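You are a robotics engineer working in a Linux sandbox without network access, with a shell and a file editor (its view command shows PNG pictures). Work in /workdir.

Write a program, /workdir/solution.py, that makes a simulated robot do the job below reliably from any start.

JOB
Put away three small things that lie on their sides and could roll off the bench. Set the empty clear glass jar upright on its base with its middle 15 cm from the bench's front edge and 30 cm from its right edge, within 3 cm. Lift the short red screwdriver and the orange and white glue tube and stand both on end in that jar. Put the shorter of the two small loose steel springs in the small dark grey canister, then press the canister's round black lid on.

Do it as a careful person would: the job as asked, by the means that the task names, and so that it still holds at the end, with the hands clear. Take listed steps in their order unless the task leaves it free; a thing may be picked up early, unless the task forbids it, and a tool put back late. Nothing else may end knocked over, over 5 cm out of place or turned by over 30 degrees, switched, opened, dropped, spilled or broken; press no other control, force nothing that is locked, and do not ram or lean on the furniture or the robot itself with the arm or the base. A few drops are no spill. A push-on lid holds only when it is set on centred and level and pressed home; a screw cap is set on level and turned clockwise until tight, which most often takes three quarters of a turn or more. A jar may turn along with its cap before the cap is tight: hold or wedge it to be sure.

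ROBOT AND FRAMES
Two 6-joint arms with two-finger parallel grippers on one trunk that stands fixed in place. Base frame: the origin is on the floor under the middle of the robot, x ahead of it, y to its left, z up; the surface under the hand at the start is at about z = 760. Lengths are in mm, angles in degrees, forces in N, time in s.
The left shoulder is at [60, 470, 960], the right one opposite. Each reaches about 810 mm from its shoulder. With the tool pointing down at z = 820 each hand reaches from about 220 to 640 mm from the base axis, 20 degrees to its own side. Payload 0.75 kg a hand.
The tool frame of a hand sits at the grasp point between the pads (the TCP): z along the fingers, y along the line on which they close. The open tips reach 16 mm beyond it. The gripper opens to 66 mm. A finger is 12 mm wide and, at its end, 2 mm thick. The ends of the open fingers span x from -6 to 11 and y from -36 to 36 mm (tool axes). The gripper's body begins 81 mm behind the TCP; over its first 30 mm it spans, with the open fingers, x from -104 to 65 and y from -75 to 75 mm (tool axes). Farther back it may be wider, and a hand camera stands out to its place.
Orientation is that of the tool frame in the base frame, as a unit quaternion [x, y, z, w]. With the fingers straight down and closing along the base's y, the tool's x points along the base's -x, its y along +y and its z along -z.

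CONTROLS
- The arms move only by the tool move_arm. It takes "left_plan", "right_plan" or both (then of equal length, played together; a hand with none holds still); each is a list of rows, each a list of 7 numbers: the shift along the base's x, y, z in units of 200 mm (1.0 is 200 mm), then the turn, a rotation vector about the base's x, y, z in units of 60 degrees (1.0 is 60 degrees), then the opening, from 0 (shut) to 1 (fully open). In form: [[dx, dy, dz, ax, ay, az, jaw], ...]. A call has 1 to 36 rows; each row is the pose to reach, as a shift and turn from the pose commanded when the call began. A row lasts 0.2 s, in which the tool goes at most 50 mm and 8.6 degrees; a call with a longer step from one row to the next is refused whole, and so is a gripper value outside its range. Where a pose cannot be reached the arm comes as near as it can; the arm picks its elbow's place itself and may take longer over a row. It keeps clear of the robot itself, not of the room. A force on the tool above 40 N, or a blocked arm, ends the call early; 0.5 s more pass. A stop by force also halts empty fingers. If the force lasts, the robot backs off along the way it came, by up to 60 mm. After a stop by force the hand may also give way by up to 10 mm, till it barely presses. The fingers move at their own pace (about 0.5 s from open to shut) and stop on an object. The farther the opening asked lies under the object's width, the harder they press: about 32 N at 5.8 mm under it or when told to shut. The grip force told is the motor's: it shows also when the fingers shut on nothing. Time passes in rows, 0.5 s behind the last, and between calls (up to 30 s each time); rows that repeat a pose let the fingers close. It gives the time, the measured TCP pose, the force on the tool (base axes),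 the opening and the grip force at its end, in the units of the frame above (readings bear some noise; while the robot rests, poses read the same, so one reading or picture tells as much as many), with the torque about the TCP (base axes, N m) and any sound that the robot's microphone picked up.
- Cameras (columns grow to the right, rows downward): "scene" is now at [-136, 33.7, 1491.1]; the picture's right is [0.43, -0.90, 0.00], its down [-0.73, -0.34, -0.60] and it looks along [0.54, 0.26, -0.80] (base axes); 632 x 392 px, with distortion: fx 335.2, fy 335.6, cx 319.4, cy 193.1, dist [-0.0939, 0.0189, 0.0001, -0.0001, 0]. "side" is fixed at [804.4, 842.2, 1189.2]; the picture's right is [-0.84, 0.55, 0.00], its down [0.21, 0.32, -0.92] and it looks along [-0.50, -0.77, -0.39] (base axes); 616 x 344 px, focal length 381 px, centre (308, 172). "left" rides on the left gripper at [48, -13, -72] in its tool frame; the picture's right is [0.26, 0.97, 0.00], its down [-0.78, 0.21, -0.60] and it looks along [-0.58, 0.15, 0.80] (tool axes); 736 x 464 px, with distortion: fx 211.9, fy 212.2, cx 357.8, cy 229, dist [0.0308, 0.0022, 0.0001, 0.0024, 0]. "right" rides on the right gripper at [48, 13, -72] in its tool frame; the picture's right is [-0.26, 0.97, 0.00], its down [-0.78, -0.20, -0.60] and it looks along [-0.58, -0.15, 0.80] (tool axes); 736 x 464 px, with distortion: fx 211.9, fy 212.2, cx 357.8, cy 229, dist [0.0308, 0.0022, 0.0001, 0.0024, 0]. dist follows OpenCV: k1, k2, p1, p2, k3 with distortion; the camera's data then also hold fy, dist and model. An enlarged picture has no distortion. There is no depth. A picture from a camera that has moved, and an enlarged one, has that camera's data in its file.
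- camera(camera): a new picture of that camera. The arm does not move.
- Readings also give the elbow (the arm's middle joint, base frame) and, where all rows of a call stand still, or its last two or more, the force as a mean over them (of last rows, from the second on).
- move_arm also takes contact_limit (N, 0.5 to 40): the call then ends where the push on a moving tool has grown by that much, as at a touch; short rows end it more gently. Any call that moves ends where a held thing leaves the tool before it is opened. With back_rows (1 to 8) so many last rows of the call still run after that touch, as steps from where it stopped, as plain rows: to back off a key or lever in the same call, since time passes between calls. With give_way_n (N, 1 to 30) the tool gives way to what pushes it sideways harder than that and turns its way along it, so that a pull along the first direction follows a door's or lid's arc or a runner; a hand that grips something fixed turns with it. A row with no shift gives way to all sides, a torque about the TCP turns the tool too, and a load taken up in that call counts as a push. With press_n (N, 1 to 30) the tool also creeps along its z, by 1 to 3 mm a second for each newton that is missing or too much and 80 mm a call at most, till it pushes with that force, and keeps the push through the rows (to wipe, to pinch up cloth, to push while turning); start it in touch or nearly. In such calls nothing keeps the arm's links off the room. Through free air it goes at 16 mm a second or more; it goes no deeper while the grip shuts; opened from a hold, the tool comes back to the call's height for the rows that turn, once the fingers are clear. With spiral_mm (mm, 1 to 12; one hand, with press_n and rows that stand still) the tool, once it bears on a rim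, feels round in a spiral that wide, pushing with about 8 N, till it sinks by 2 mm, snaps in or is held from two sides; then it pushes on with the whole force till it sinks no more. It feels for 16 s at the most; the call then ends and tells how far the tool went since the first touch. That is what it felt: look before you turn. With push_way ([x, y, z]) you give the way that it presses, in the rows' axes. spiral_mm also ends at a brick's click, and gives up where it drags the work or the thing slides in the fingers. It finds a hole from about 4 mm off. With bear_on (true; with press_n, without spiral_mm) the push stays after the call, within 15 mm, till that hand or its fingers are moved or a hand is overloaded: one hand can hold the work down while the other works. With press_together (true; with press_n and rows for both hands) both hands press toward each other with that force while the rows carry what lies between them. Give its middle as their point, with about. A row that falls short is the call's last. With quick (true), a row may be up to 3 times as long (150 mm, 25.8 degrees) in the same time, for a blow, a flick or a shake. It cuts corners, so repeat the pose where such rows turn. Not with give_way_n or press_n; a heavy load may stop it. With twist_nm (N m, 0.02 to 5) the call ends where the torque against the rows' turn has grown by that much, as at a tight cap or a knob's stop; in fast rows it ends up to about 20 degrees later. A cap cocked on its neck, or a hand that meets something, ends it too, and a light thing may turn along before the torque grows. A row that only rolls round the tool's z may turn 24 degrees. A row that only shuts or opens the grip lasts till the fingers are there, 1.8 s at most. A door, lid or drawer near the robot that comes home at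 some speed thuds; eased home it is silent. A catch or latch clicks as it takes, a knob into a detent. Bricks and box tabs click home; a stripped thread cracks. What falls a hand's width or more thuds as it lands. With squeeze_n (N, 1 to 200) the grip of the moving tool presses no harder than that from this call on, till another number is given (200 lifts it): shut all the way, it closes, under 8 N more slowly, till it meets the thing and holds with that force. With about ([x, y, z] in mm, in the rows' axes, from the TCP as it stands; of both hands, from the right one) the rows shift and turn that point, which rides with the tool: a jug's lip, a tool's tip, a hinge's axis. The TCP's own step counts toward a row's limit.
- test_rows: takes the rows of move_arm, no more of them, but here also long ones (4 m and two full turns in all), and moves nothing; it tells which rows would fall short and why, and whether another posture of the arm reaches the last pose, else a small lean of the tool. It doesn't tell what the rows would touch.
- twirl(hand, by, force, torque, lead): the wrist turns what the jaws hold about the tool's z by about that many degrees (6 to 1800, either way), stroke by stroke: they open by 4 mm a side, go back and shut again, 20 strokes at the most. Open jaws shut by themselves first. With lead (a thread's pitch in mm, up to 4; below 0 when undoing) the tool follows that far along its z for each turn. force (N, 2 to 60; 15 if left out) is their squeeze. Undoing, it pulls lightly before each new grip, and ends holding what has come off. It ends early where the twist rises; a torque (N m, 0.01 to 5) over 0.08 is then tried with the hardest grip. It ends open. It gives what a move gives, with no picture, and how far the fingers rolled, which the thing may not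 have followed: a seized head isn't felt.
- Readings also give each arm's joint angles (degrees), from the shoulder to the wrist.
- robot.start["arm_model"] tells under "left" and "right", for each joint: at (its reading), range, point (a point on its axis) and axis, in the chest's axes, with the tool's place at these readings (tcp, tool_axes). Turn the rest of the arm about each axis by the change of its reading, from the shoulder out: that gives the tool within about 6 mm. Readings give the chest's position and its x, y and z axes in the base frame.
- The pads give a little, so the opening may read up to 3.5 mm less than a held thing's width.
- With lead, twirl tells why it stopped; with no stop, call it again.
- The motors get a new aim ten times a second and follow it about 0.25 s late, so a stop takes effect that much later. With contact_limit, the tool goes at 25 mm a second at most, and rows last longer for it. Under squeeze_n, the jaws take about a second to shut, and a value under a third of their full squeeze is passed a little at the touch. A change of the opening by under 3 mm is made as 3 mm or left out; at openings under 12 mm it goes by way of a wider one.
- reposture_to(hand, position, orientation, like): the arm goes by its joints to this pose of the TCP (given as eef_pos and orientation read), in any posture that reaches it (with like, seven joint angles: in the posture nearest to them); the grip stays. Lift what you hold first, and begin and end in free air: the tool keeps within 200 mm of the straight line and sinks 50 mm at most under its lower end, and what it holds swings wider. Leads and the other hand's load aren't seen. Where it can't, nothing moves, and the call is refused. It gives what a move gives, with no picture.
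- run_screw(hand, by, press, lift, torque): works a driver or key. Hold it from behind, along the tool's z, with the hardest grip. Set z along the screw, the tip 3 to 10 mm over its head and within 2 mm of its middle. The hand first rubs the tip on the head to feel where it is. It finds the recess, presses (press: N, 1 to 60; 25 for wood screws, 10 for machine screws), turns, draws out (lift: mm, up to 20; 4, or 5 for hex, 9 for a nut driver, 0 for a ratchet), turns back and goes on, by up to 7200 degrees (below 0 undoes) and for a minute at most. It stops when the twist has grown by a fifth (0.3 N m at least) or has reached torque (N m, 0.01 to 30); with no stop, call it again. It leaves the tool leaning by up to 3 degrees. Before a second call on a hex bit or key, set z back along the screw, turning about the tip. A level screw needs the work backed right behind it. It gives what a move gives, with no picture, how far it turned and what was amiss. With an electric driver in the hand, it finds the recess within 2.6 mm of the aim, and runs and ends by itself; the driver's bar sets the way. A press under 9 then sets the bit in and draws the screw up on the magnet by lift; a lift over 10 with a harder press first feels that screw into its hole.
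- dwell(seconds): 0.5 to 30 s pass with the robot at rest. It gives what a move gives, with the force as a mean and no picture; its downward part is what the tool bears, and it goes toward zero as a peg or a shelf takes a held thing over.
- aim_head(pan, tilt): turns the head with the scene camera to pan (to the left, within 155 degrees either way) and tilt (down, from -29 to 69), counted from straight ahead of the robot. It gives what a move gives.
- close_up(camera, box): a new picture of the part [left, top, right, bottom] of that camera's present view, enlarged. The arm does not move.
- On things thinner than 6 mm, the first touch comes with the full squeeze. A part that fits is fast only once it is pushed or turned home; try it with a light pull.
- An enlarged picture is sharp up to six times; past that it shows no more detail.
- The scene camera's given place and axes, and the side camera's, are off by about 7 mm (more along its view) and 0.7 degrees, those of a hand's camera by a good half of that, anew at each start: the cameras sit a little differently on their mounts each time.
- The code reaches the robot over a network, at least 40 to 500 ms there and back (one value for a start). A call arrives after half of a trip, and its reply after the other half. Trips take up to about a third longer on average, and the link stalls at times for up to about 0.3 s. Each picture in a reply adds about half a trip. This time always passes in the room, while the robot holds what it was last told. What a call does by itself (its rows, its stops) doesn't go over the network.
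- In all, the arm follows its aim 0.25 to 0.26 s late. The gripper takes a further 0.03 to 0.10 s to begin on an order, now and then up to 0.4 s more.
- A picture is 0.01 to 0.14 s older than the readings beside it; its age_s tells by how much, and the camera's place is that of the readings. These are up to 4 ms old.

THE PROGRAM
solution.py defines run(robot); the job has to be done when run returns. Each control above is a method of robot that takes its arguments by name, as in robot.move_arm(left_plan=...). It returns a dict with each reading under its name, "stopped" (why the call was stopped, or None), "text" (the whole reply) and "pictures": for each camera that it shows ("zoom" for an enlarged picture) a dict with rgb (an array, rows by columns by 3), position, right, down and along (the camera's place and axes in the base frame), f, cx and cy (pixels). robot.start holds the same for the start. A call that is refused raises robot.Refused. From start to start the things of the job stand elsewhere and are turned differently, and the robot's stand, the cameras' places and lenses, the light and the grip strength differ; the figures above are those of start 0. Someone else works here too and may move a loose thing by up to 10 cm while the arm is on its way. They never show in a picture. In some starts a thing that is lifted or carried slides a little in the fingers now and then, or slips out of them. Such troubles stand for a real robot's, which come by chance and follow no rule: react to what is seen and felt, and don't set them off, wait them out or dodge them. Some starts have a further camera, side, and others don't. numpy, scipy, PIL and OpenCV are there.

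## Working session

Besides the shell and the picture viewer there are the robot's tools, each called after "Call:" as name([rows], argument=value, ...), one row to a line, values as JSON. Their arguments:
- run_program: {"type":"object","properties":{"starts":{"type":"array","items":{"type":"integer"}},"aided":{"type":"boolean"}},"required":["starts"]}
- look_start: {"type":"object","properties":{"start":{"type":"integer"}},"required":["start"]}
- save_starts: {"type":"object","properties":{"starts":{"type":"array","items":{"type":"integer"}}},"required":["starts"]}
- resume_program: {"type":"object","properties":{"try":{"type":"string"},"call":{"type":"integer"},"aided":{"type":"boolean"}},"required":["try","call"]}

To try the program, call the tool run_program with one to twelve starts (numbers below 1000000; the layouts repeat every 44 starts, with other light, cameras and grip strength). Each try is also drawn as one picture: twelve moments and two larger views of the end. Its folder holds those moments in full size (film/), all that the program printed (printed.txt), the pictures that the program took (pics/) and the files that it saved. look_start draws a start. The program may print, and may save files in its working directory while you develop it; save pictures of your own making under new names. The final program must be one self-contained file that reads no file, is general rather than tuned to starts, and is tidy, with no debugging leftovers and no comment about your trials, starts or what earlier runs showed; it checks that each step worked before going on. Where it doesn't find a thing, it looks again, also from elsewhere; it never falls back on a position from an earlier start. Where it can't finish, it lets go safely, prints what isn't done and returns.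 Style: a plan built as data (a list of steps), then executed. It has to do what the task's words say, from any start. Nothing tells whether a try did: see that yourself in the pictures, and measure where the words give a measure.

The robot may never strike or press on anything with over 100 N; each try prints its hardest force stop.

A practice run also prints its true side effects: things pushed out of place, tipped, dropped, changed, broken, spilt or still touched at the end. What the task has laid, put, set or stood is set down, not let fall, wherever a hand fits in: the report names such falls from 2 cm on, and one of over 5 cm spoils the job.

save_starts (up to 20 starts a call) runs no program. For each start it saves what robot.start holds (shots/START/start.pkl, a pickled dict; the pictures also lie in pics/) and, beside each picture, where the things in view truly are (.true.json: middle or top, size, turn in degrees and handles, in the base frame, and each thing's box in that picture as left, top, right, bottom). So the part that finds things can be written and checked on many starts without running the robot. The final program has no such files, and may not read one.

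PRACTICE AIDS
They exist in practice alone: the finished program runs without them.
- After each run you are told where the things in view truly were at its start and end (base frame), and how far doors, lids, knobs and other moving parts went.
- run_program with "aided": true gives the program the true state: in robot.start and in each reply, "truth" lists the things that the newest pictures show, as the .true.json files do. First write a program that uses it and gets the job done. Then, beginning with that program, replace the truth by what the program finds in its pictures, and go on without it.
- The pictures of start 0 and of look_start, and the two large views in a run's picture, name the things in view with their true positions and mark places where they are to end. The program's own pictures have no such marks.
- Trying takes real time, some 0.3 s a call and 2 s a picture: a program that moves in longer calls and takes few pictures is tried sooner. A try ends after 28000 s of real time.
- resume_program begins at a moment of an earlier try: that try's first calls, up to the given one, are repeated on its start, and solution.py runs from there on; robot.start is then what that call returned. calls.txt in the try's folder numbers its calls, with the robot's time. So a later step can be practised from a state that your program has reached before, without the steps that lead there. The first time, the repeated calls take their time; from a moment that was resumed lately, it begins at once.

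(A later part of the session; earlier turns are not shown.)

Call:
run_program(starts=[80,54,73,68,51,48], aided=true)

```text
start 80: the program ran to its end; ended at 431 s after 229 calls; force stops 1, the hardest at 40 N; side effects: canister tipped; canister was pushed out of place; canister/cap is still touched; picture: runs/021_start80/film.png
truly, at the start (base frame, mm): glass jar middle [414.0, 19.0, 792.0], turned 111.0 degrees; workbench end top [300.0, 50.0, 760.0], turned -90.0 degrees; short screwdriver middle [582.0, 453.0, 770.0], turned -99.0 degrees; glue tube middle [585.0, 489.0, 767.0], turned 23.0 degrees; short spring middle [586.0, 354.0, 764.0], turned -69.0 degrees; canister middle [375.0, -86.0, 784.0], turned -145.0 degrees; soldering iron middle [409.0, 345.0, 837.0], turned 28.0 degrees; canister lid middle [320.0, -60.0, 763.0], turned -90.0 degrees; lid middle [542.0, -9.0, 824.0], turned -155.0 degrees; insulating tape middle [393.0, 458.0, 786.0], turned -90.0 degrees; flux jar middle [542.0, -9.0, 794.0], turned -155.0 degrees; iron stand middle [494.0, 405.0, 807.0], turned -165.0 degrees; insulating tape middle [402.0, 445.0, 768.0], turned -90.0 degrees; tape scrap middle [447.0, 432.0, 766.0], turned -90.0 degrees; slip-joint pliers middle [405.0, 322.0, 768.0], turned -155.0 degrees; long-nose pliers handle middle [449.0, 498.0, 766.0], turned to -0.0 degrees (shut 0.0, open 28.0)
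truly, at the end (base frame, mm): glass jar middle [414.0, 19.0, 792.0], turned 111.0 degrees; workbench end top [300.0, 50.0, 760.0], turned -90.0 degrees; short screwdriver middle [582.0, 453.0, 770.0], turned -99.0 degrees; glue tube middle [585.0, 489.0, 767.0], turned 23.0 degrees; short spring middle [586.0, 354.0, 764.0], turned -69.0 degrees; canister middle [98.0, -591.0, 19.0], turned -112.0 degrees; canister lid middle [284.0, -383.0, 1056.0], turned 35.0 degrees; cloth tape middle [479.0, 196.0, 784.0], turned -90.0 degrees; long spring middle [506.0, 267.0, 764.0], turned -55.0 degrees; soldering iron middle [409.0, 345.0, 837.0], turned 28.0 degrees; drilling block middle [566.0, 81.0, 802.0], turned -152.0 degrees; slip-joint pliers handle middle [395.0, 296.0, 768.0], turned to 0.0 degrees (shut 0.0, open 28.0); slip-joint pliers middle [405.0, 322.0, 768.0], turned -155.0 degrees; iron stand middle [494.0, 405.0, 807.0], turned -165.0 degrees; lid middle [542.0, -9.0, 824.0], turned -155.0 degrees; bit holder middle [588.0, 399.0, 764.0], turned -160.0 degrees
truly, parts that move: long-nose pliers handle turns from 0 (shut) to 28 (open) degrees: -0 at the start, -0 to -0 on the way, -0 at the end; slip-joint pliers handle turns from 0 (shut) to 28 (open) degrees: 0 at the start, 0 to 0 on the way, 0 at the end; sixth tuner key turns from 0 (shut) to 360 (open) degrees: -0 at the start, -0 to -0 on the way, -0 at the end
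real s 558

start 54: the program ran to its end; ended at 306 s after 123 calls; force stops 0; side effects: none; picture: runs/021_start54/film.png
truly, at the start (base frame, mm): glass jar middle [463.0, -57.0, 792.0], turned -93.0 degrees; workbench end top [300.0, 0.0, 760.0], turned -90.0 degrees; short screwdriver middle [582.0, 403.0, 770.0], turned -99.0 degrees; glue tube middle [585.0, 439.0, 767.0], turned 23.0 degrees; short spring middle [586.0, 304.0, 764.0], turned -69.0 degrees; canister middle [358.0, 35.0, 784.0], turned 69.0 degrees; canister lid middle [320.0, -110.0, 763.0], turned -90.0 degrees; soldering iron middle [409.0, 295.0, 837.0], turned 28.0 degrees; lid middle [542.0, -59.0, 824.0], turned -155.0 degrees; flux jar middle [542.0, -59.0, 794.0], turned -155.0 degrees; handle rest middle [289.0, 230.0, 808.0], turned -152.0 degrees; drilling block middle [566.0, 31.0, 802.0], turned -152.0 degrees; slip-joint pliers middle [405.0, 272.0, 768.0], turned -155.0 degrees; cloth tape middle [479.0, 146.0, 784.0], turned -90.0 degrees; slip-joint pliers handle middle [395.0, 246.0, 768.0], turned to 0.0 degrees (shut 0.0, open 28.0); insulating tape middle [393.0, 408.0, 786.0], turned -90.0 degrees
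truly, at the end (base frame, mm): glass jar middle [463.0, -57.0, 792.0], turned -93.0 degrees; workbench end top [300.0, 0.0, 760.0], turned -90.0 degrees; short screwdriver middle [582.0, 403.0, 770.0], turned -99.0 degrees; glue tube middle [585.0, 439.0, 767.0], turned 23.0 degrees; short spring middle [586.0, 304.0, 764.0], turned -69.0 degrees; canister middle [358.0, 43.0, 784.0], turned 67.0 degrees; canister lid middle [358.0, 43.0, 809.0], turned -76.0 degrees; cloth tape middle [479.0, 146.0, 784.0], turned -90.0 degrees; lid middle [542.0, -59.0, 824.0], turned -155.0 degrees; handle rest middle [289.0, 230.0, 808.0], turned -152.0 degrees; drilling block middle [566.0, 31.0, 802.0], turned -152.0 degrees; flux jar middle [542.0, -59.0, 794.0], turned -155.0 degrees; slip-joint pliers handle middle [395.0, 246.0, 768.0], turned to 0.0 degrees (shut 0.0, open 28.0); soldering iron middle [409.0, 295.0, 837.0], turned 28.0 degrees; long spring middle [506.0, 217.0, 764.0], turned -55.0 degrees; slip-joint pliers middle [405.0, 272.0, 768.0], turned -155.0 degrees
truly, parts that move: slip-joint pliers handle turns from 0 (shut) to 28 (open) degrees: 0 at the start, 0 to 0 on the way, 0 at the end; long-nose pliers handle turns from 0 (shut) to 28 (open) degrees: -0 at the start, -0 to -0 on the way, -0 at the end; sixth tuner key turns from 0 (shut) to 360 (open) degrees: -0 at the start, -0 to -0 on the way, -0 at the end; fifth tuner key turns from 0 (shut) to 360 (open) degrees: -0 at the start, -0 to -0 on the way, -0 at the end; fourth tuner key turns from 0 (shut) to 360 (open) degrees: -0 at the start, -0 to -0 on the way, -0 at the end; third tuner key turns from 0 (shut) to 360 (open) degrees: -0 at the start, -0 to -0 on the way, -0 at the end; second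 tuner key turns from 0 (shut) to 360 (open) degrees: -0 at the start, -0 to -0 on the way, -0 at the end
real s 426

start 73: the program ran to its end; ended at 567 s after 351 calls; force stops 0; side effects: canister/cap is still touched; picture: runs/021_start73/film.png
truly, at the start (base frame, mm): glass jar middle [454.0, -93.0, 792.0], turned -89.0 degrees; workbench end top [300.0, -50.0, 760.0], turned -90.0 degrees; short screwdriver middle [582.0, 353.0, 770.0], turned -99.0 degrees; glue tube middle [585.0, 389.0, 767.0], turned 23.0 degrees; short spring middle [586.0, 254.0, 764.0], turned -69.0 degrees; canister middle [282.0, 14.0, 784.0], turned -25.0 degrees; soldering iron middle [409.0, 245.0, 837.0], turned 28.0 degrees; insulating tape middle [393.0, 358.0, 786.0], turned -90.0 degrees; canister lid middle [320.0, -160.0, 763.0], turned -90.0 degrees; insulating tape middle [402.0, 345.0, 768.0], turned -90.0 degrees; iron stand middle [494.0, 305.0, 807.0], turned -165.0 degrees; tape scrap middle [447.0, 332.0, 766.0], turned -90.0 degrees; long-nose pliers handle middle [449.0, 398.0, 766.0], turned to -0.0 degrees (shut 0.0, open 28.0); slip-joint pliers middle [405.0, 222.0, 768.0], turned -155.0 degrees; long-nose pliers middle [468.0, 414.0, 766.0], turned -173.0 degrees; slip-joint pliers handle middle [395.0, 196.0, 768.0], turned to 0.0 degrees (shut 0.0, open 28.0)
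truly, at the end (base frame, mm): glass jar middle [454.0, -93.0, 792.0], turned -89.0 degrees; workbench end top [300.0, -50.0, 760.0], turned -90.0 degrees; short screwdriver middle [582.0, 353.0, 770.0], turned -99.0 degrees; glue tube middle [585.0, 389.0, 767.0], turned 23.0 degrees; short spring middle [586.0, 254.0, 764.0], turned -69.0 degrees; canister middle [282.0, 3.0, 784.0], turned -29.0 degrees; canister lid middle [292.0, 23.0, 837.0], turned 53.0 degrees; handle rest middle [289.0, 180.0, 808.0], turned -152.0 degrees; cloth tape middle [479.0, 96.0, 784.0], turned -90.0 degrees; slip-joint pliers handle middle [395.0, 196.0, 768.0], turned to 0.0 degrees (shut 0.0, open 28.0); soldering iron middle [409.0, 245.0, 837.0], turned 28.0 degrees; slip-joint pliers middle [405.0, 222.0, 768.0], turned -155.0 degrees; long spring middle [506.0, 167.0, 764.0], turned -55.0 degrees; drilling block middle [566.0, -19.0, 802.0], turned -152.0 degrees; lid middle [542.0, -109.0, 824.0], turned -155.0 degrees; flux jar middle [542.0, -109.0, 794.0], turned -155.0 degrees
truly, parts that move: long-nose pliers handle turns from 0 (shut) to 28 (open) degrees: -0 at the start, -0 to -0 on the way, -0 at the end; slip-joint pliers handle turns from 0 (shut) to 28 (open) degrees: 0 at the start, 0 to 0 on the way, 0 at the end; sixth tuner key turns from 0 (shut) to 360 (open) degrees: -0 at the start, -0 to -0 on the way, -0 at the end; fifth tuner key turns from 0 (shut) to 360 (open) degrees: -0 at the start, -0 to -0 on the way, -0 at the end; fourth tuner key turns from 0 (shut) to 360 (open) degrees: -0 at the start, -0 to -0 on the way, -0 at the end; third tuner key turns from 0 (shut) to 360 (open) degrees: -0 at the start, -0 to -0 on the way, -0 at the end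; second tuner key turns from 0 (shut) to 360 (open) degrees: -0 at the start, -0 to -0 on the way, -0 at the end
real s 652

start 68: the program ran to its end; ended at 356 s after 174 calls; force stops 1, the hardest at 40 N; side effects: none; picture: runs/021_start68/film.png
truly, at the start (base frame, mm): glass jar middle [490.0, -50.0, 792.0], turned -90.0 degrees; workbench end top [350.0, 0.0, 760.0], turned -90.0 degrees; short screwdriver middle [632.0, 403.0, 770.0], turned -99.0 degrees; glue tube middle [635.0, 439.0, 767.0], turned 23.0 degrees; short spring middle [636.0, 305.0, 764.0], turned -69.0 degrees; canister middle [350.0, 121.0, 784.0], turned -13.0 degrees; soldering iron middle [459.0, 295.0, 837.0], turned 28.0 degrees; canister lid middle [370.0, -110.0, 763.0], turned -90.0 degrees; handle rest middle [339.0, 230.0, 808.0], turned -152.0 degrees; lid middle [592.0, -59.0, 824.0], turned -155.0 degrees; slip-joint pliers middle [455.0, 272.0, 768.0], turned -155.0 degrees; slip-joint pliers handle middle [445.0, 246.0, 768.0], turned to 0.0 degrees (shut 0.0, open 28.0); flux jar middle [592.0, -59.0, 794.0], turned -155.0 degrees; insulating tape middle [443.0, 408.0, 786.0], turned -90.0 degrees; cloth tape middle [529.0, 146.0, 784.0], turned -90.0 degrees; insulating tape middle [452.0, 395.0, 768.0], turned -90.0 degrees
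truly, at the end (base frame, mm): glass jar middle [490.0, -50.0, 792.0], turned -90.0 degrees; workbench end top [350.0, 0.0, 760.0], turned -90.0 degrees; short screwdriver middle [632.0, 403.0, 770.0], turned -99.0 degrees; glue tube middle [635.0, 439.0, 767.0], turned 23.0 degrees; short spring middle [636.0, 305.0, 764.0], turned -69.0 degrees; canister middle [358.0, 118.0, 784.0], turned -13.0 degrees; canister lid middle [358.0, 118.0, 809.0], turned -40.0 degrees; handle rest middle [339.0, 230.0, 808.0], turned -152.0 degrees; cloth tape middle [529.0, 146.0, 784.0], turned -90.0 degrees; soldering iron middle [459.0, 295.0, 837.0], turned 28.0 degrees; slip-joint pliers handle middle [445.0, 246.0, 768.0], turned to 0.0 degrees (shut 0.0, open 28.0); slip-joint pliers middle [455.0, 272.0, 768.0], turned -155.0 degrees; long spring middle [556.0, 217.0, 764.0], turned -55.0 degrees; drilling block middle [616.0, 32.0, 802.0], turned -152.0 degrees; lid middle [592.0, -59.0, 824.0], turned -155.0 degrees; flux jar middle [592.0, -59.0, 794.0], turned -155.0 degrees
truly, parts that move: slip-joint pliers handle turns from 0 (shut) to 28 (open) degrees: 0 at the start, 0 to 0 on the way, 0 at the end; long-nose pliers handle turns from 0 (shut) to 28 (open) degrees: -0 at the start, -0 to -0 on the way, -0 at the end; sixth tuner key turns from 0 (shut) to 360 (open) degrees: -0 at the start, -0 to -0 on the way, -0 at the end; fifth tuner key turns from 0 (shut) to 360 (open) degrees: -0 at the start, -0 to -0 on the way, -0 at the end
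real s 474

start 51: the program ran to its end; ended at 321 s after 161 calls; force stops 0; side effects: none; picture: runs/021_start51/film.png
truly, at the start (base frame, mm): glass jar middle [441.0, -4.0, 792.0], turned 172.0 degrees; workbench end top [300.0, 50.0, 760.0], turned -90.0 degrees; short screwdriver middle [582.0, 453.0, 770.0], turned -99.0 degrees; glue tube middle [585.0, 489.0, 767.0], turned 23.0 degrees; short spring middle [586.0, 354.0, 764.0], turned -69.0 degrees; canister middle [294.0, 136.0, 784.0], turned 121.0 degrees; canister lid middle [320.0, -60.0, 763.0], turned -90.0 degrees; lid middle [542.0, -9.0, 824.0], turned -155.0 degrees; flux jar middle [542.0, -9.0, 794.0], turned -155.0 degrees; soldering iron middle [409.0, 345.0, 837.0], turned 28.0 degrees; drilling block middle [566.0, 81.0, 802.0], turned -152.0 degrees; cloth tape middle [479.0, 196.0, 784.0], turned -90.0 degrees; handle rest middle [289.0, 280.0, 808.0], turned -152.0 degrees; slip-joint pliers middle [405.0, 322.0, 768.0], turned -155.0 degrees; slip-joint pliers handle middle [395.0, 296.0, 768.0], turned to 0.0 degrees (shut 0.0, open 28.0); insulating tape middle [393.0, 458.0, 786.0], turned -90.0 degrees
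truly, at the end (base frame, mm): glass jar middle [441.0, -4.0, 792.0], turned 172.0 degrees; workbench end top [300.0, 50.0, 760.0], turned -90.0 degrees; short screwdriver middle [582.0, 453.0, 770.0], turned -99.0 degrees; glue tube middle [585.0, 489.0, 767.0], turned 23.0 degrees; short spring middle [586.0, 354.0, 764.0], turned -69.0 degrees; canister middle [297.0, 126.0, 784.0], turned 123.0 degrees; canister lid middle [297.0, 126.0, 809.0], turned -65.0 degrees; handle rest middle [289.0, 280.0, 808.0], turned -152.0 degrees; cloth tape middle [479.0, 196.0, 784.0], turned -90.0 degrees; slip-joint pliers handle middle [395.0, 296.0, 768.0], turned to 0.0 degrees (shut 0.0, open 28.0); soldering iron middle [409.0, 345.0, 837.0], turned 28.0 degrees; lid middle [542.0, -9.0, 824.0], turned -155.0 degrees; drilling block middle [566.0, 81.0, 802.0], turned -152.0 degrees; flux jar middle [542.0, -9.0, 794.0], turned -155.0 degrees; slip-joint pliers middle [405.0, 322.0, 768.0], turned -155.0 degrees; long spring middle [506.0, 267.0, 764.0], turned -55.0 degrees
truly, parts that move: slip-joint pliers handle turns from 0 (shut) to 28 (open) degrees: 0 at the start, 0 to 0 on the way, 0 at the end; long-nose pliers handle turns from 0 (shut) to 28 (open) degrees: -0 at the start, -0 to -0 on the way, -0 at the end; sixth tuner key turns from 0 (shut) to 360 (open) degrees: -0 at the start, -0 to -0 on the way, -0 at the end
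real s 434

start 48: the program ran to its end; ended at 283 s after 126 calls; force stops 0; side effects: none; picture: runs/021_start48/film.png
truly, at the start (base frame, mm): glass jar middle [497.0, -36.0, 792.0], turned 7.0 degrees; workbench end top [350.0, 0.0, 760.0], turned -90.0 degrees; short screwdriver middle [632.0, 403.0, 770.0], turned -99.0 degrees; glue tube middle [635.0, 439.0, 767.0], turned 23.0 degrees; short spring middle [636.0, 304.0, 764.0], turned -69.0 degrees; canister middle [412.0, -55.0, 784.0], turned 88.0 degrees; soldering iron middle [459.0, 295.0, 837.0], turned 28.0 degrees; handle rest middle [339.0, 230.0, 808.0], turned -152.0 degrees; slip-joint pliers handle middle [445.0, 246.0, 768.0], turned to 0.0 degrees (shut 0.0, open 28.0); slip-joint pliers middle [455.0, 272.0, 768.0], turned -155.0 degrees; cloth tape middle [529.0, 146.0, 784.0], turned -90.0 degrees; canister lid middle [370.0, -110.0, 763.0], turned -90.0 degrees; insulating tape middle [443.0, 408.0, 786.0], turned -90.0 degrees; long spring middle [556.0, 217.0, 764.0], turned -55.0 degrees; insulating tape middle [452.0, 395.0, 768.0], turned -90.0 degrees; tape scrap middle [497.0, 382.0, 766.0], turned -90.0 degrees
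truly, at the end (base frame, mm): glass jar middle [497.0, -36.0, 792.0], turned 7.0 degrees; workbench end top [350.0, 0.0, 760.0], turned -90.0 degrees; short screwdriver middle [632.0, 403.0, 770.0], turned -99.0 degrees; glue tube middle [635.0, 439.0, 767.0], turned 23.0 degrees; short spring middle [636.0, 304.0, 764.0], turned -69.0 degrees; canister middle [422.0, -43.0, 784.0], turned 86.0 degrees; canister lid middle [422.0, -43.0, 809.0], turned -90.0 degrees; lid middle [592.0, -59.0, 824.0], turned -155.0 degrees; flux jar middle [592.0, -59.0, 794.0], turned -155.0 degrees; drilling block middle [616.0, 31.0, 802.0], turned -152.0 degrees; cloth tape middle [529.0, 146.0, 784.0], turned -90.0 degrees; handle rest middle [339.0, 230.0, 808.0], turned -152.0 degrees; slip-joint pliers handle middle [445.0, 246.0, 768.0], turned to 0.0 degrees (shut 0.0, open 28.0); insulating tape middle [443.0, 408.0, 786.0], turned -90.0 degrees; long spring middle [556.0, 217.0, 764.0], turned -55.0 degrees; guitar string middle [401.0, 609.0, 767.0]
truly, parts that move: slip-joint pliers handle turns from 0 (shut) to 28 (open) degrees: 0 at the start, 0 to 0 on the way, 0 at the end; long-nose pliers handle turns from 0 (shut) to 28 (open) degrees: -0 at the start, -0 to -0 on the way, -0 at the end; sixth tuner key turns from 0 (shut) to 360 (open) degrees: -0 at the start, -0 to -0 on the way, -0 at the end; fifth tuner key turns from 0 (shut) to 360 (open) degrees: -0 at the start, -0 to -0 on the way, -0 at the end
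real s 405
```

```bash
cd /workdir && for d in runs/021*; do echo "## $d"; awk '$1>88' $d/notes.txt | grep "before\|downed\|seen\|  press\|after\|TROUBLE\|press cost\|reach the" | uniq -f1 | sed 's/\.0\([],]\)/\1/g; s/tilt/t/g' | cut -c1-150; done
```

```text
## runs/021_start48
100 reach the canister cost 0.7 [('right', 'h50 p10 r0', 29, 57)]
104 reach the canister cost 0.6 [('right', 'h50 p10 r0', 30, 58)]
108 before [-3.5 -0.5] lid [409, -54, 818] t 0 can [412, -55, 784] t 0 
109 downed [-3.7  0.3 27.5] lid [409, -53, 813] t 0 can [412, -55, 785] t 0 
114 seen [-0.9 -1. ] lid [411, -55, 811] t 13 can [415, -56, 784] t 0 
115 press cost 4.0 [('right', 'h50 p10 r0', 29, 62)]
119   press 5 [ 2.1  1.8 -1.2] [-4.2 -3.9  9.3] lid [413, -53, 810] t 12 can [416, -56, 784] t 0 
120   press 10 [ 3.6  3.2 -1.6] [-3.6 -4.  13.1] lid [414, -52, 810] t 12 can [417, -54, 784] t 1 
121   press 15 [ 5.3  5.7 -1.6] [-0.4 -0.6 18.6] lid [416, -50, 810] t 12 can [419, -52, 784] t 1 
122   press 22 [10.3  9.9 -1.7] [ 1.2  0.2 26.6] lid [420, -45, 810] t 10 can [422, -48, 784] t 2 
126 after lid [422, -43, 809] t 0 can [422, -43, 784] t 0 snap
## runs/021_start51
98 reach the canister cost 0.4 [('left', 'h-69 p25 r0', 39, 22)]
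102 reach the canister cost 0.0 [('left', 'h-69 p25 r0', 39, 23)]
109 before [-2.6 -2.3] lid [293, 133, 817] t 0 can [294, 136, 784] t 0 
110 downed [-0.7 -4.  28.5] lid [295, 131, 812] t 1 can [295, 135, 784] t 0 
115 seen [-1.1 -3.8] lid [294, 131, 811] t 14 can [295, 135, 784] t 0 
116 press cost 0.0 [('left', 'h-55 p0 r0', 46, 66)]
120   press 5 [ 0.9 -0.6 -0.7] [ 0.6 -0.4 10.2] lid [295, 130, 810] t 12 can [296, 135, 784] t 0 
121   press 10 [ 1.8 -1.9 -1.1] [-0.1  0.3 13.7] lid [296, 128, 810] t 12 can [297, 134, 784] t 0 
122   press 15 [ 2.7 -3.2 -1.1] [-0.7 -2.1 18.7] lid [297, 127, 809] t 12 can [298, 133, 784] t 0 
123   press 22 [ 4.8 -6.9 -1.3] [-0.4 -0.6 28.5] lid [299, 124, 809] t 13 can [300, 131, 784] t 1 
127 after lid [299, 123, 811] t 15 can [302, 130, 784] t 0 
136 reach the canister cost 0.0 [('left', 'h-54 p-0 r0', 46, 62)]
140 reach the canister cost 0.0 [('left', 'h-54 p-0 r0', 45, 66)]
145 before [ 0.4 -2.5] lid [298, 126, 819] t 16 can [299, 129, 784] t 0 
146 downed [ 0.6 -3.2 26.9] lid [299, 126, 813] t 16 can [299, 129, 784] t 0 
151 seen [-2.1 -2.3] lid [297, 126, 810] t 0 can [297, 127, 784] t 0 
152 press cost 0.0 [('left', 'h-55 p0 r0', 45, 66)]
156   press 5 [ 0.3 -0.6 -2.2] [ 2.3 -3.1 11. ] lid [298, 125, 809] t 1 can [298, 125, 784] t 0 
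157   press 10 [ 1.  -1.7 -3.3] [ 2.1 -3.6 16. ] lid [298, 124, 808] t 0 can [299, 124, 784] t 0 snap
161 after lid [297, 126, 809] t 0 can [297, 126, 784] t 0 snap
## runs/021_start54
99 reach the canister cost 1.9 [('right', 'h59 p25 r0', 28, 58)]
103 reach the canister cost 3.6 [('right', 'h59 p22 r0', 26, 58)]
107 before [-3.5  0.3] lid [355, 37, 816] t 4 can [358, 35, 784] t 0 
108 downed [-2.4  2.5 29.6] lid [356, 39, 813] t 3 can [359, 36, 785] t 3 
113 seen [-4.7  1.3] lid [354, 37, 810] t 0 can [355, 37, 784] t 0 
114 press cost 9.2 [('right', 'h60 p25 r0', 29, 58)]
118   press 5 [ 1.3  2.1 -2.1] [1.5 0.6 9.9] lid [356, 40, 809] t 1 can [356, 40, 784] t 0 
119   press 10 [ 2.7  4.8 -2.9] [ 0.5  1.4 13.4] lid [357, 43, 808] t 0 can [357, 43, 784] t 0 snap
123 after lid [358, 43, 809] t 0 can [358, 43, 784] t 0 snap
## runs/021_start68
100 reach the canister cost 11.3 [('right', 'h64 p41 r0', 23, 57)]
104 reach the canister cost 7.0 [('right', 'h64 p41 r0', 24, 57)]
108 before [ 3.5 -0.5] lid [352, 121, 816] t 1 can [350, 121, 784] t 0 
109 downed [ 4.  -0.1 28.1] lid [353, 122, 812] t 1 can [351, 122, 784] t 0 
115 seen [5.9 4.1] lid [354, 122, 811] t 8 can [351, 122, 784] t 0 
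116 press cost 0.0 [('left', 'h-50 p0 r0', 39, 39)]
124   press 5 [ 1.3 -1.   0. ] [-1.   0.1 11.2] lid [355, 122, 811] t 7 can [351, 121, 784] t 0 
125   press 10 [ 2.4 -2.2 -0. ] [-1.4  1.4 12.1] lid [356, 120, 810] t 8 can [353, 120, 784] t 0 
126   press 15 [ 4.4 -3.3 -0.6] [ 1.7 -3.5 18.2] lid [358, 119, 809] t 11 can [354, 119, 784] t 0 
127   press 22 [ 7.6 -6.2 -0.7] [ 1.3 -1.3 26.3] lid [361, 116, 809] t 12 can [355, 116, 784] t 0 
131 after lid [361, 117, 811] t 15 can [355, 118, 784] t 0 
142 reach the canister cost 0.1 [('left', 'h-21 p-0 r0', 39, 30)]
146 reach the canister cost 1.1 [('left', 'h-20 p16 r0', 45, 23)]
150 reach the canister cost 0.0 [('left', 'h-20 p16 r0', 46, 25)]
157 before [-0.5  2.4] lid [354, 124, 819] t 3 can [354, 119, 784] t 0 
158 downed [ 0.6  1.8 26. ] lid [355, 122, 812] t 3 can [356, 121, 785] t 1 
163 seen [1.6 0.3] lid [356, 120, 810] t 0 can [356, 120, 784] t 0 
164 press cost 0.0 [('left', 'h-50 p0 r0', 39, 39)]
169   press 5 [ 1.  -1.2 -1.4] [-3.5  3.4  9.5] lid [357, 119, 809] t 0 can [357, 119, 784] t 0 
170   press 10 [ 2.3 -2.6 -2.7] [ 0.   2.2 13.2] lid [358, 117, 808] t 0 can [358, 117, 784] t 0 snap
174 after lid [358, 118, 809] t 0 can [358, 118, 784] t 0 snap
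## runs/021_start73
99 reach the canister cost 0.8 [('right', 'h50 p5 r0', 29, 65)]
103 reach the canister cost 0.6 [('right', 'h50 p5 r0', 30, 66)]
109 before [2.3 2.6] lid [285, 16, 818] t 0 can [282, 14, 784] t 0 
110 downed [ 2.2  3.2 27.8] lid [285, 17, 812] t 0 can [282, 15, 784] t 0 
115 seen [1.6 2.8] lid [285, 18, 811] t 14 can [282, 15, 784] t 0 
116 press cost 3.1 [('right', 'h65 p5 r0', 28, 63)]
121   press 5 [ 0.3  1.4 -0.8] [ 1.6  4.1 10.3] lid [286, 20, 810] t 13 can [282, 15, 784] t 0 
122   press 10 [ 1.5  3.9 -1.2] [ 4.8  6.6 14.5] lid [287, 22, 809] t 14 can [283, 16, 784] t 1 
123   press 15 [ 2.9  7.1 -1.7] [ 2.7  3.6 18.7] lid [288, 25, 809] t 18 can [282, 17, 784] t 1 
124   press 22 [ 5.  13.7 -3.5] [-0.2  0.8 27.1] lid [290, 31, 807] t 29 can [283, 18, 784] t 2 
128 after lid [285, 19, 763] t 180 can [264, -22, 784] t 0 
156 reach the canister cost 0.0 [('left', 'h-64 p5 r0', 33, 65)]
176 reach the canister cost 5.5 [('left', 'h-22 p5 r0', 26, 65)]
181 reach the canister cost 3.6 [('left', 'h-22 p5 r0', 26, 65)]
189 before [-1.5  2. ] lid [269, -26, 817] t 180 can [269, -29, 784] t 0 
190 downed [-1.2  1.4 27.5] lid [269, -26, 812] t 180 can [269, -29, 784] t 0 
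196 seen [-2.5  1. ] lid [269, -27, 812] t 180 can [269, -29, 784] t 0 
197 press cost 0.0 [('right', 'h65 p0 r0', 34, 66)]
203   press 5 [ 0.7  1.8 -3.2] [-1.8 -3.9  9.8] lid [270, -24, 812] t 180 can [271, -27, 784] t 0 
204   press 10 [ 1.8  3.5 -3.4] [ 0.1  3.5 15.3] lid [271, -22, 812] t 179 can [271, -26, 784] t 0 
205   press 15 [ 3.   4.9 -3.7] [-0.4  0.5 18.3] lid [272, -21, 812] t 179 can [272, -25, 784] t 0 
206   press 22 [ 5.1  9.3 -3.6] [ 0.7  1.8 27.3] lid [274, -16, 812] t 179 can [273, -22, 784] t 1 
210 after lid [275, -15, 812] t 180 can [274, -20, 784] t 0 
226 reach the canister cost 0.0 [('right', 'h65 p0 r0', 34, 66)]
230 reach the canister cost 3.4 [('right', 'h65 p-9 r0', 27, 66)]
237 before [1.4 0.5] lid [274, -21, 822] t 170 can [272, -22, 784] t 0 
238 downed [ 1.4  0.5 27. ] lid [274, -21, 816] t 171 can [272, -22, 784] t 0 
243 seen [ 0.8 -0.9] lid [274, -21, 812] t 180 can [272, -22, 784] t 0 
244 press cost 0.0 [('right', 'h65 p0 r0', 33, 66)]
248   press 5 [ 3.   5.9 -3.2] [-1.5 -2.8 10.4] lid [275, -18, 812] t 180 can [273, -19, 784] t 0 
249   press 10 [ 3.6  7.7 -3.4] [ 1.   2.1 14.9] lid [276, -16, 812] t 180 can [274, -17, 784] t 0 
250   press 15 [ 4.7 10.1 -3.4] [ 1.3  0.3 18.1] lid [276, -14, 812] t 179 can [274, -16, 784] t 0 
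251   press 22 [ 6.7 14.3 -3.6] [ 1.6  0.6 26. ] lid [278, -9, 812] t 179 can [275, -13, 784] t 1 
255 after lid [279, -6, 812] t 180 can [276, -10, 784] t 0 
266 reach the canister cost 0.0 [('right', 'h65 p-0 r0', 32, 65)]
270 reach the canister cost 0.2 [('right', 'h65 p-0 r0', 31, 64)]
275 before [-0. -0.] lid [277, -10, 818] t 180 can [275, -12, 784] t 0 
276 downed [ 0.5  0.5 26.8] lid [277, -10, 812] t 179 can [275, -11, 784] t 0 
281 seen [-0.2  0.4] lid [277, -10, 812] t 180 can [275, -11, 784] t 0 
282 press cost 0.1 [('right', 'h65 p0 r0', 31, 66)]
286   press 5 [ 1.4  2.6 -3.3] [3.6 7.4 9.9] lid [277, -8, 812] t 180 can [276, -10, 784] t 0 
287   press 10 [ 1.8  3.5 -3.5] [ 1.8  2.7 14.8] lid [278, -7, 812] t 180 can [276, -10, 784] t 0 
288   press 15 [ 2.9  6.1 -3.7] [ 3.7  7.7 18.6] lid [279, -5, 812] t 180 can [277, -8, 784] t 0 
289   press 22 [ 4.7 10.1 -3.7] [ 1.1  3.8 26.8] lid [281, -1, 812] t 179 can [278, -6, 784] t 1 
293 after lid [281, 0, 812] t 180 can [279, -4, 784] t 0 
308 reach the canister cost 0.2 [('right', 'h65 p0 r0', 31, 64)]
312 reach the canister cost 2.7 [('right', 'h65 p-3 r0', 27, 65)]
316 before [ 0. -0.] lid [280, -3, 820] t 176 can [279, -4, 784] t 0 
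317 downed [ 0.5  0.3 25.4] lid [280, -3, 813] t 176 can [279, -4, 784] t 0 
322 seen [ 0.  -0.5] lid [280, -3, 812] t 180 can [279, -4, 784] t 0 
323 press cost 0.6 [('right', 'h65 p0 r0', 30, 66)]
328   press 5 [ 1.6  2.6 -3.4] [1.5 4.5 9.9] lid [281, -2, 812] t 180 can [279, -3, 784] t 0 
329   press 10 [ 2.3  3.9 -3.5] [ 2.   4.8 14.4] lid [282, 0, 812] t 180 can [280, -2, 784] t 0 
330   press 15 [ 3.5  5.8 -3.6] [ 1.   3.  18.3] lid [283, 2, 812] t 180 can [281, 0, 784] t 0 
331   press 22 [ 5.6 10.  -3.7] [ 2.5  5.3 26.5] lid [285, 6, 812] t 179 can [282, 2, 784] t 1 
335 after lid [286, 8, 812] t 180 can [283, 4, 784] t 0 
347 reach the canister cost 0.0 [('right', 'h65 p5 r0', 32, 64)]
351 reach the canister cost 200 False
351 TROUBLE no hand can reach the canister
## runs/021_start80
97 reach the canister cost 0.5 [('right', 'h20 p41 r0', 43, 21)]
101 reach the canister cost 0.0 [('right', 'h20 p41 r0', 43, 22)]
109 before [2.9 2. ] lid [379, -83, 818] t 0 can [375, -86, 784] t 0 
110 downed [ 2.8  3.3 28.2] lid [379, -82, 812] t 2 can [375, -86, 784] t 1 
115 seen [2.2 2.7] lid [379, -82, 811] t 14 can [375, -86, 784] t 0 
116 press cost 16.3 [('right', 'h20 p40 r0', 43, 20)]
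122   press 5 [  3.    2.  -14.5] [-2.2 -4.6  9.5] lid [365, -92, 809] t 37 can [355, -100, 784] t 1 
123   press 10 [  5.8   2.9 -19.3] [-2.6 -5.5 14.4] lid [368, -91, 804] t 37 can [350, -100, 784] t 1 
124   press 15 [  3.2   0.6 -52.7] [-6.9 -9.  17. ] lid [308, -68, 763] t 180 can [178, -514, 33] t 122 thud
125   press 22 [  4.8   3.8 -52.7] [0.3 2.2 0.4] lid [308, -68, 763] t 180 can [98, -591, 19] t 90 thud
129 after lid [308, -68, 763] t 180 can [98, -591, 19] t 90 thud
156 reach the canister cost 0.5 [('right', 'h20 p41 r0', 43, 21)]
229 TROUBLE the canister was not found
```

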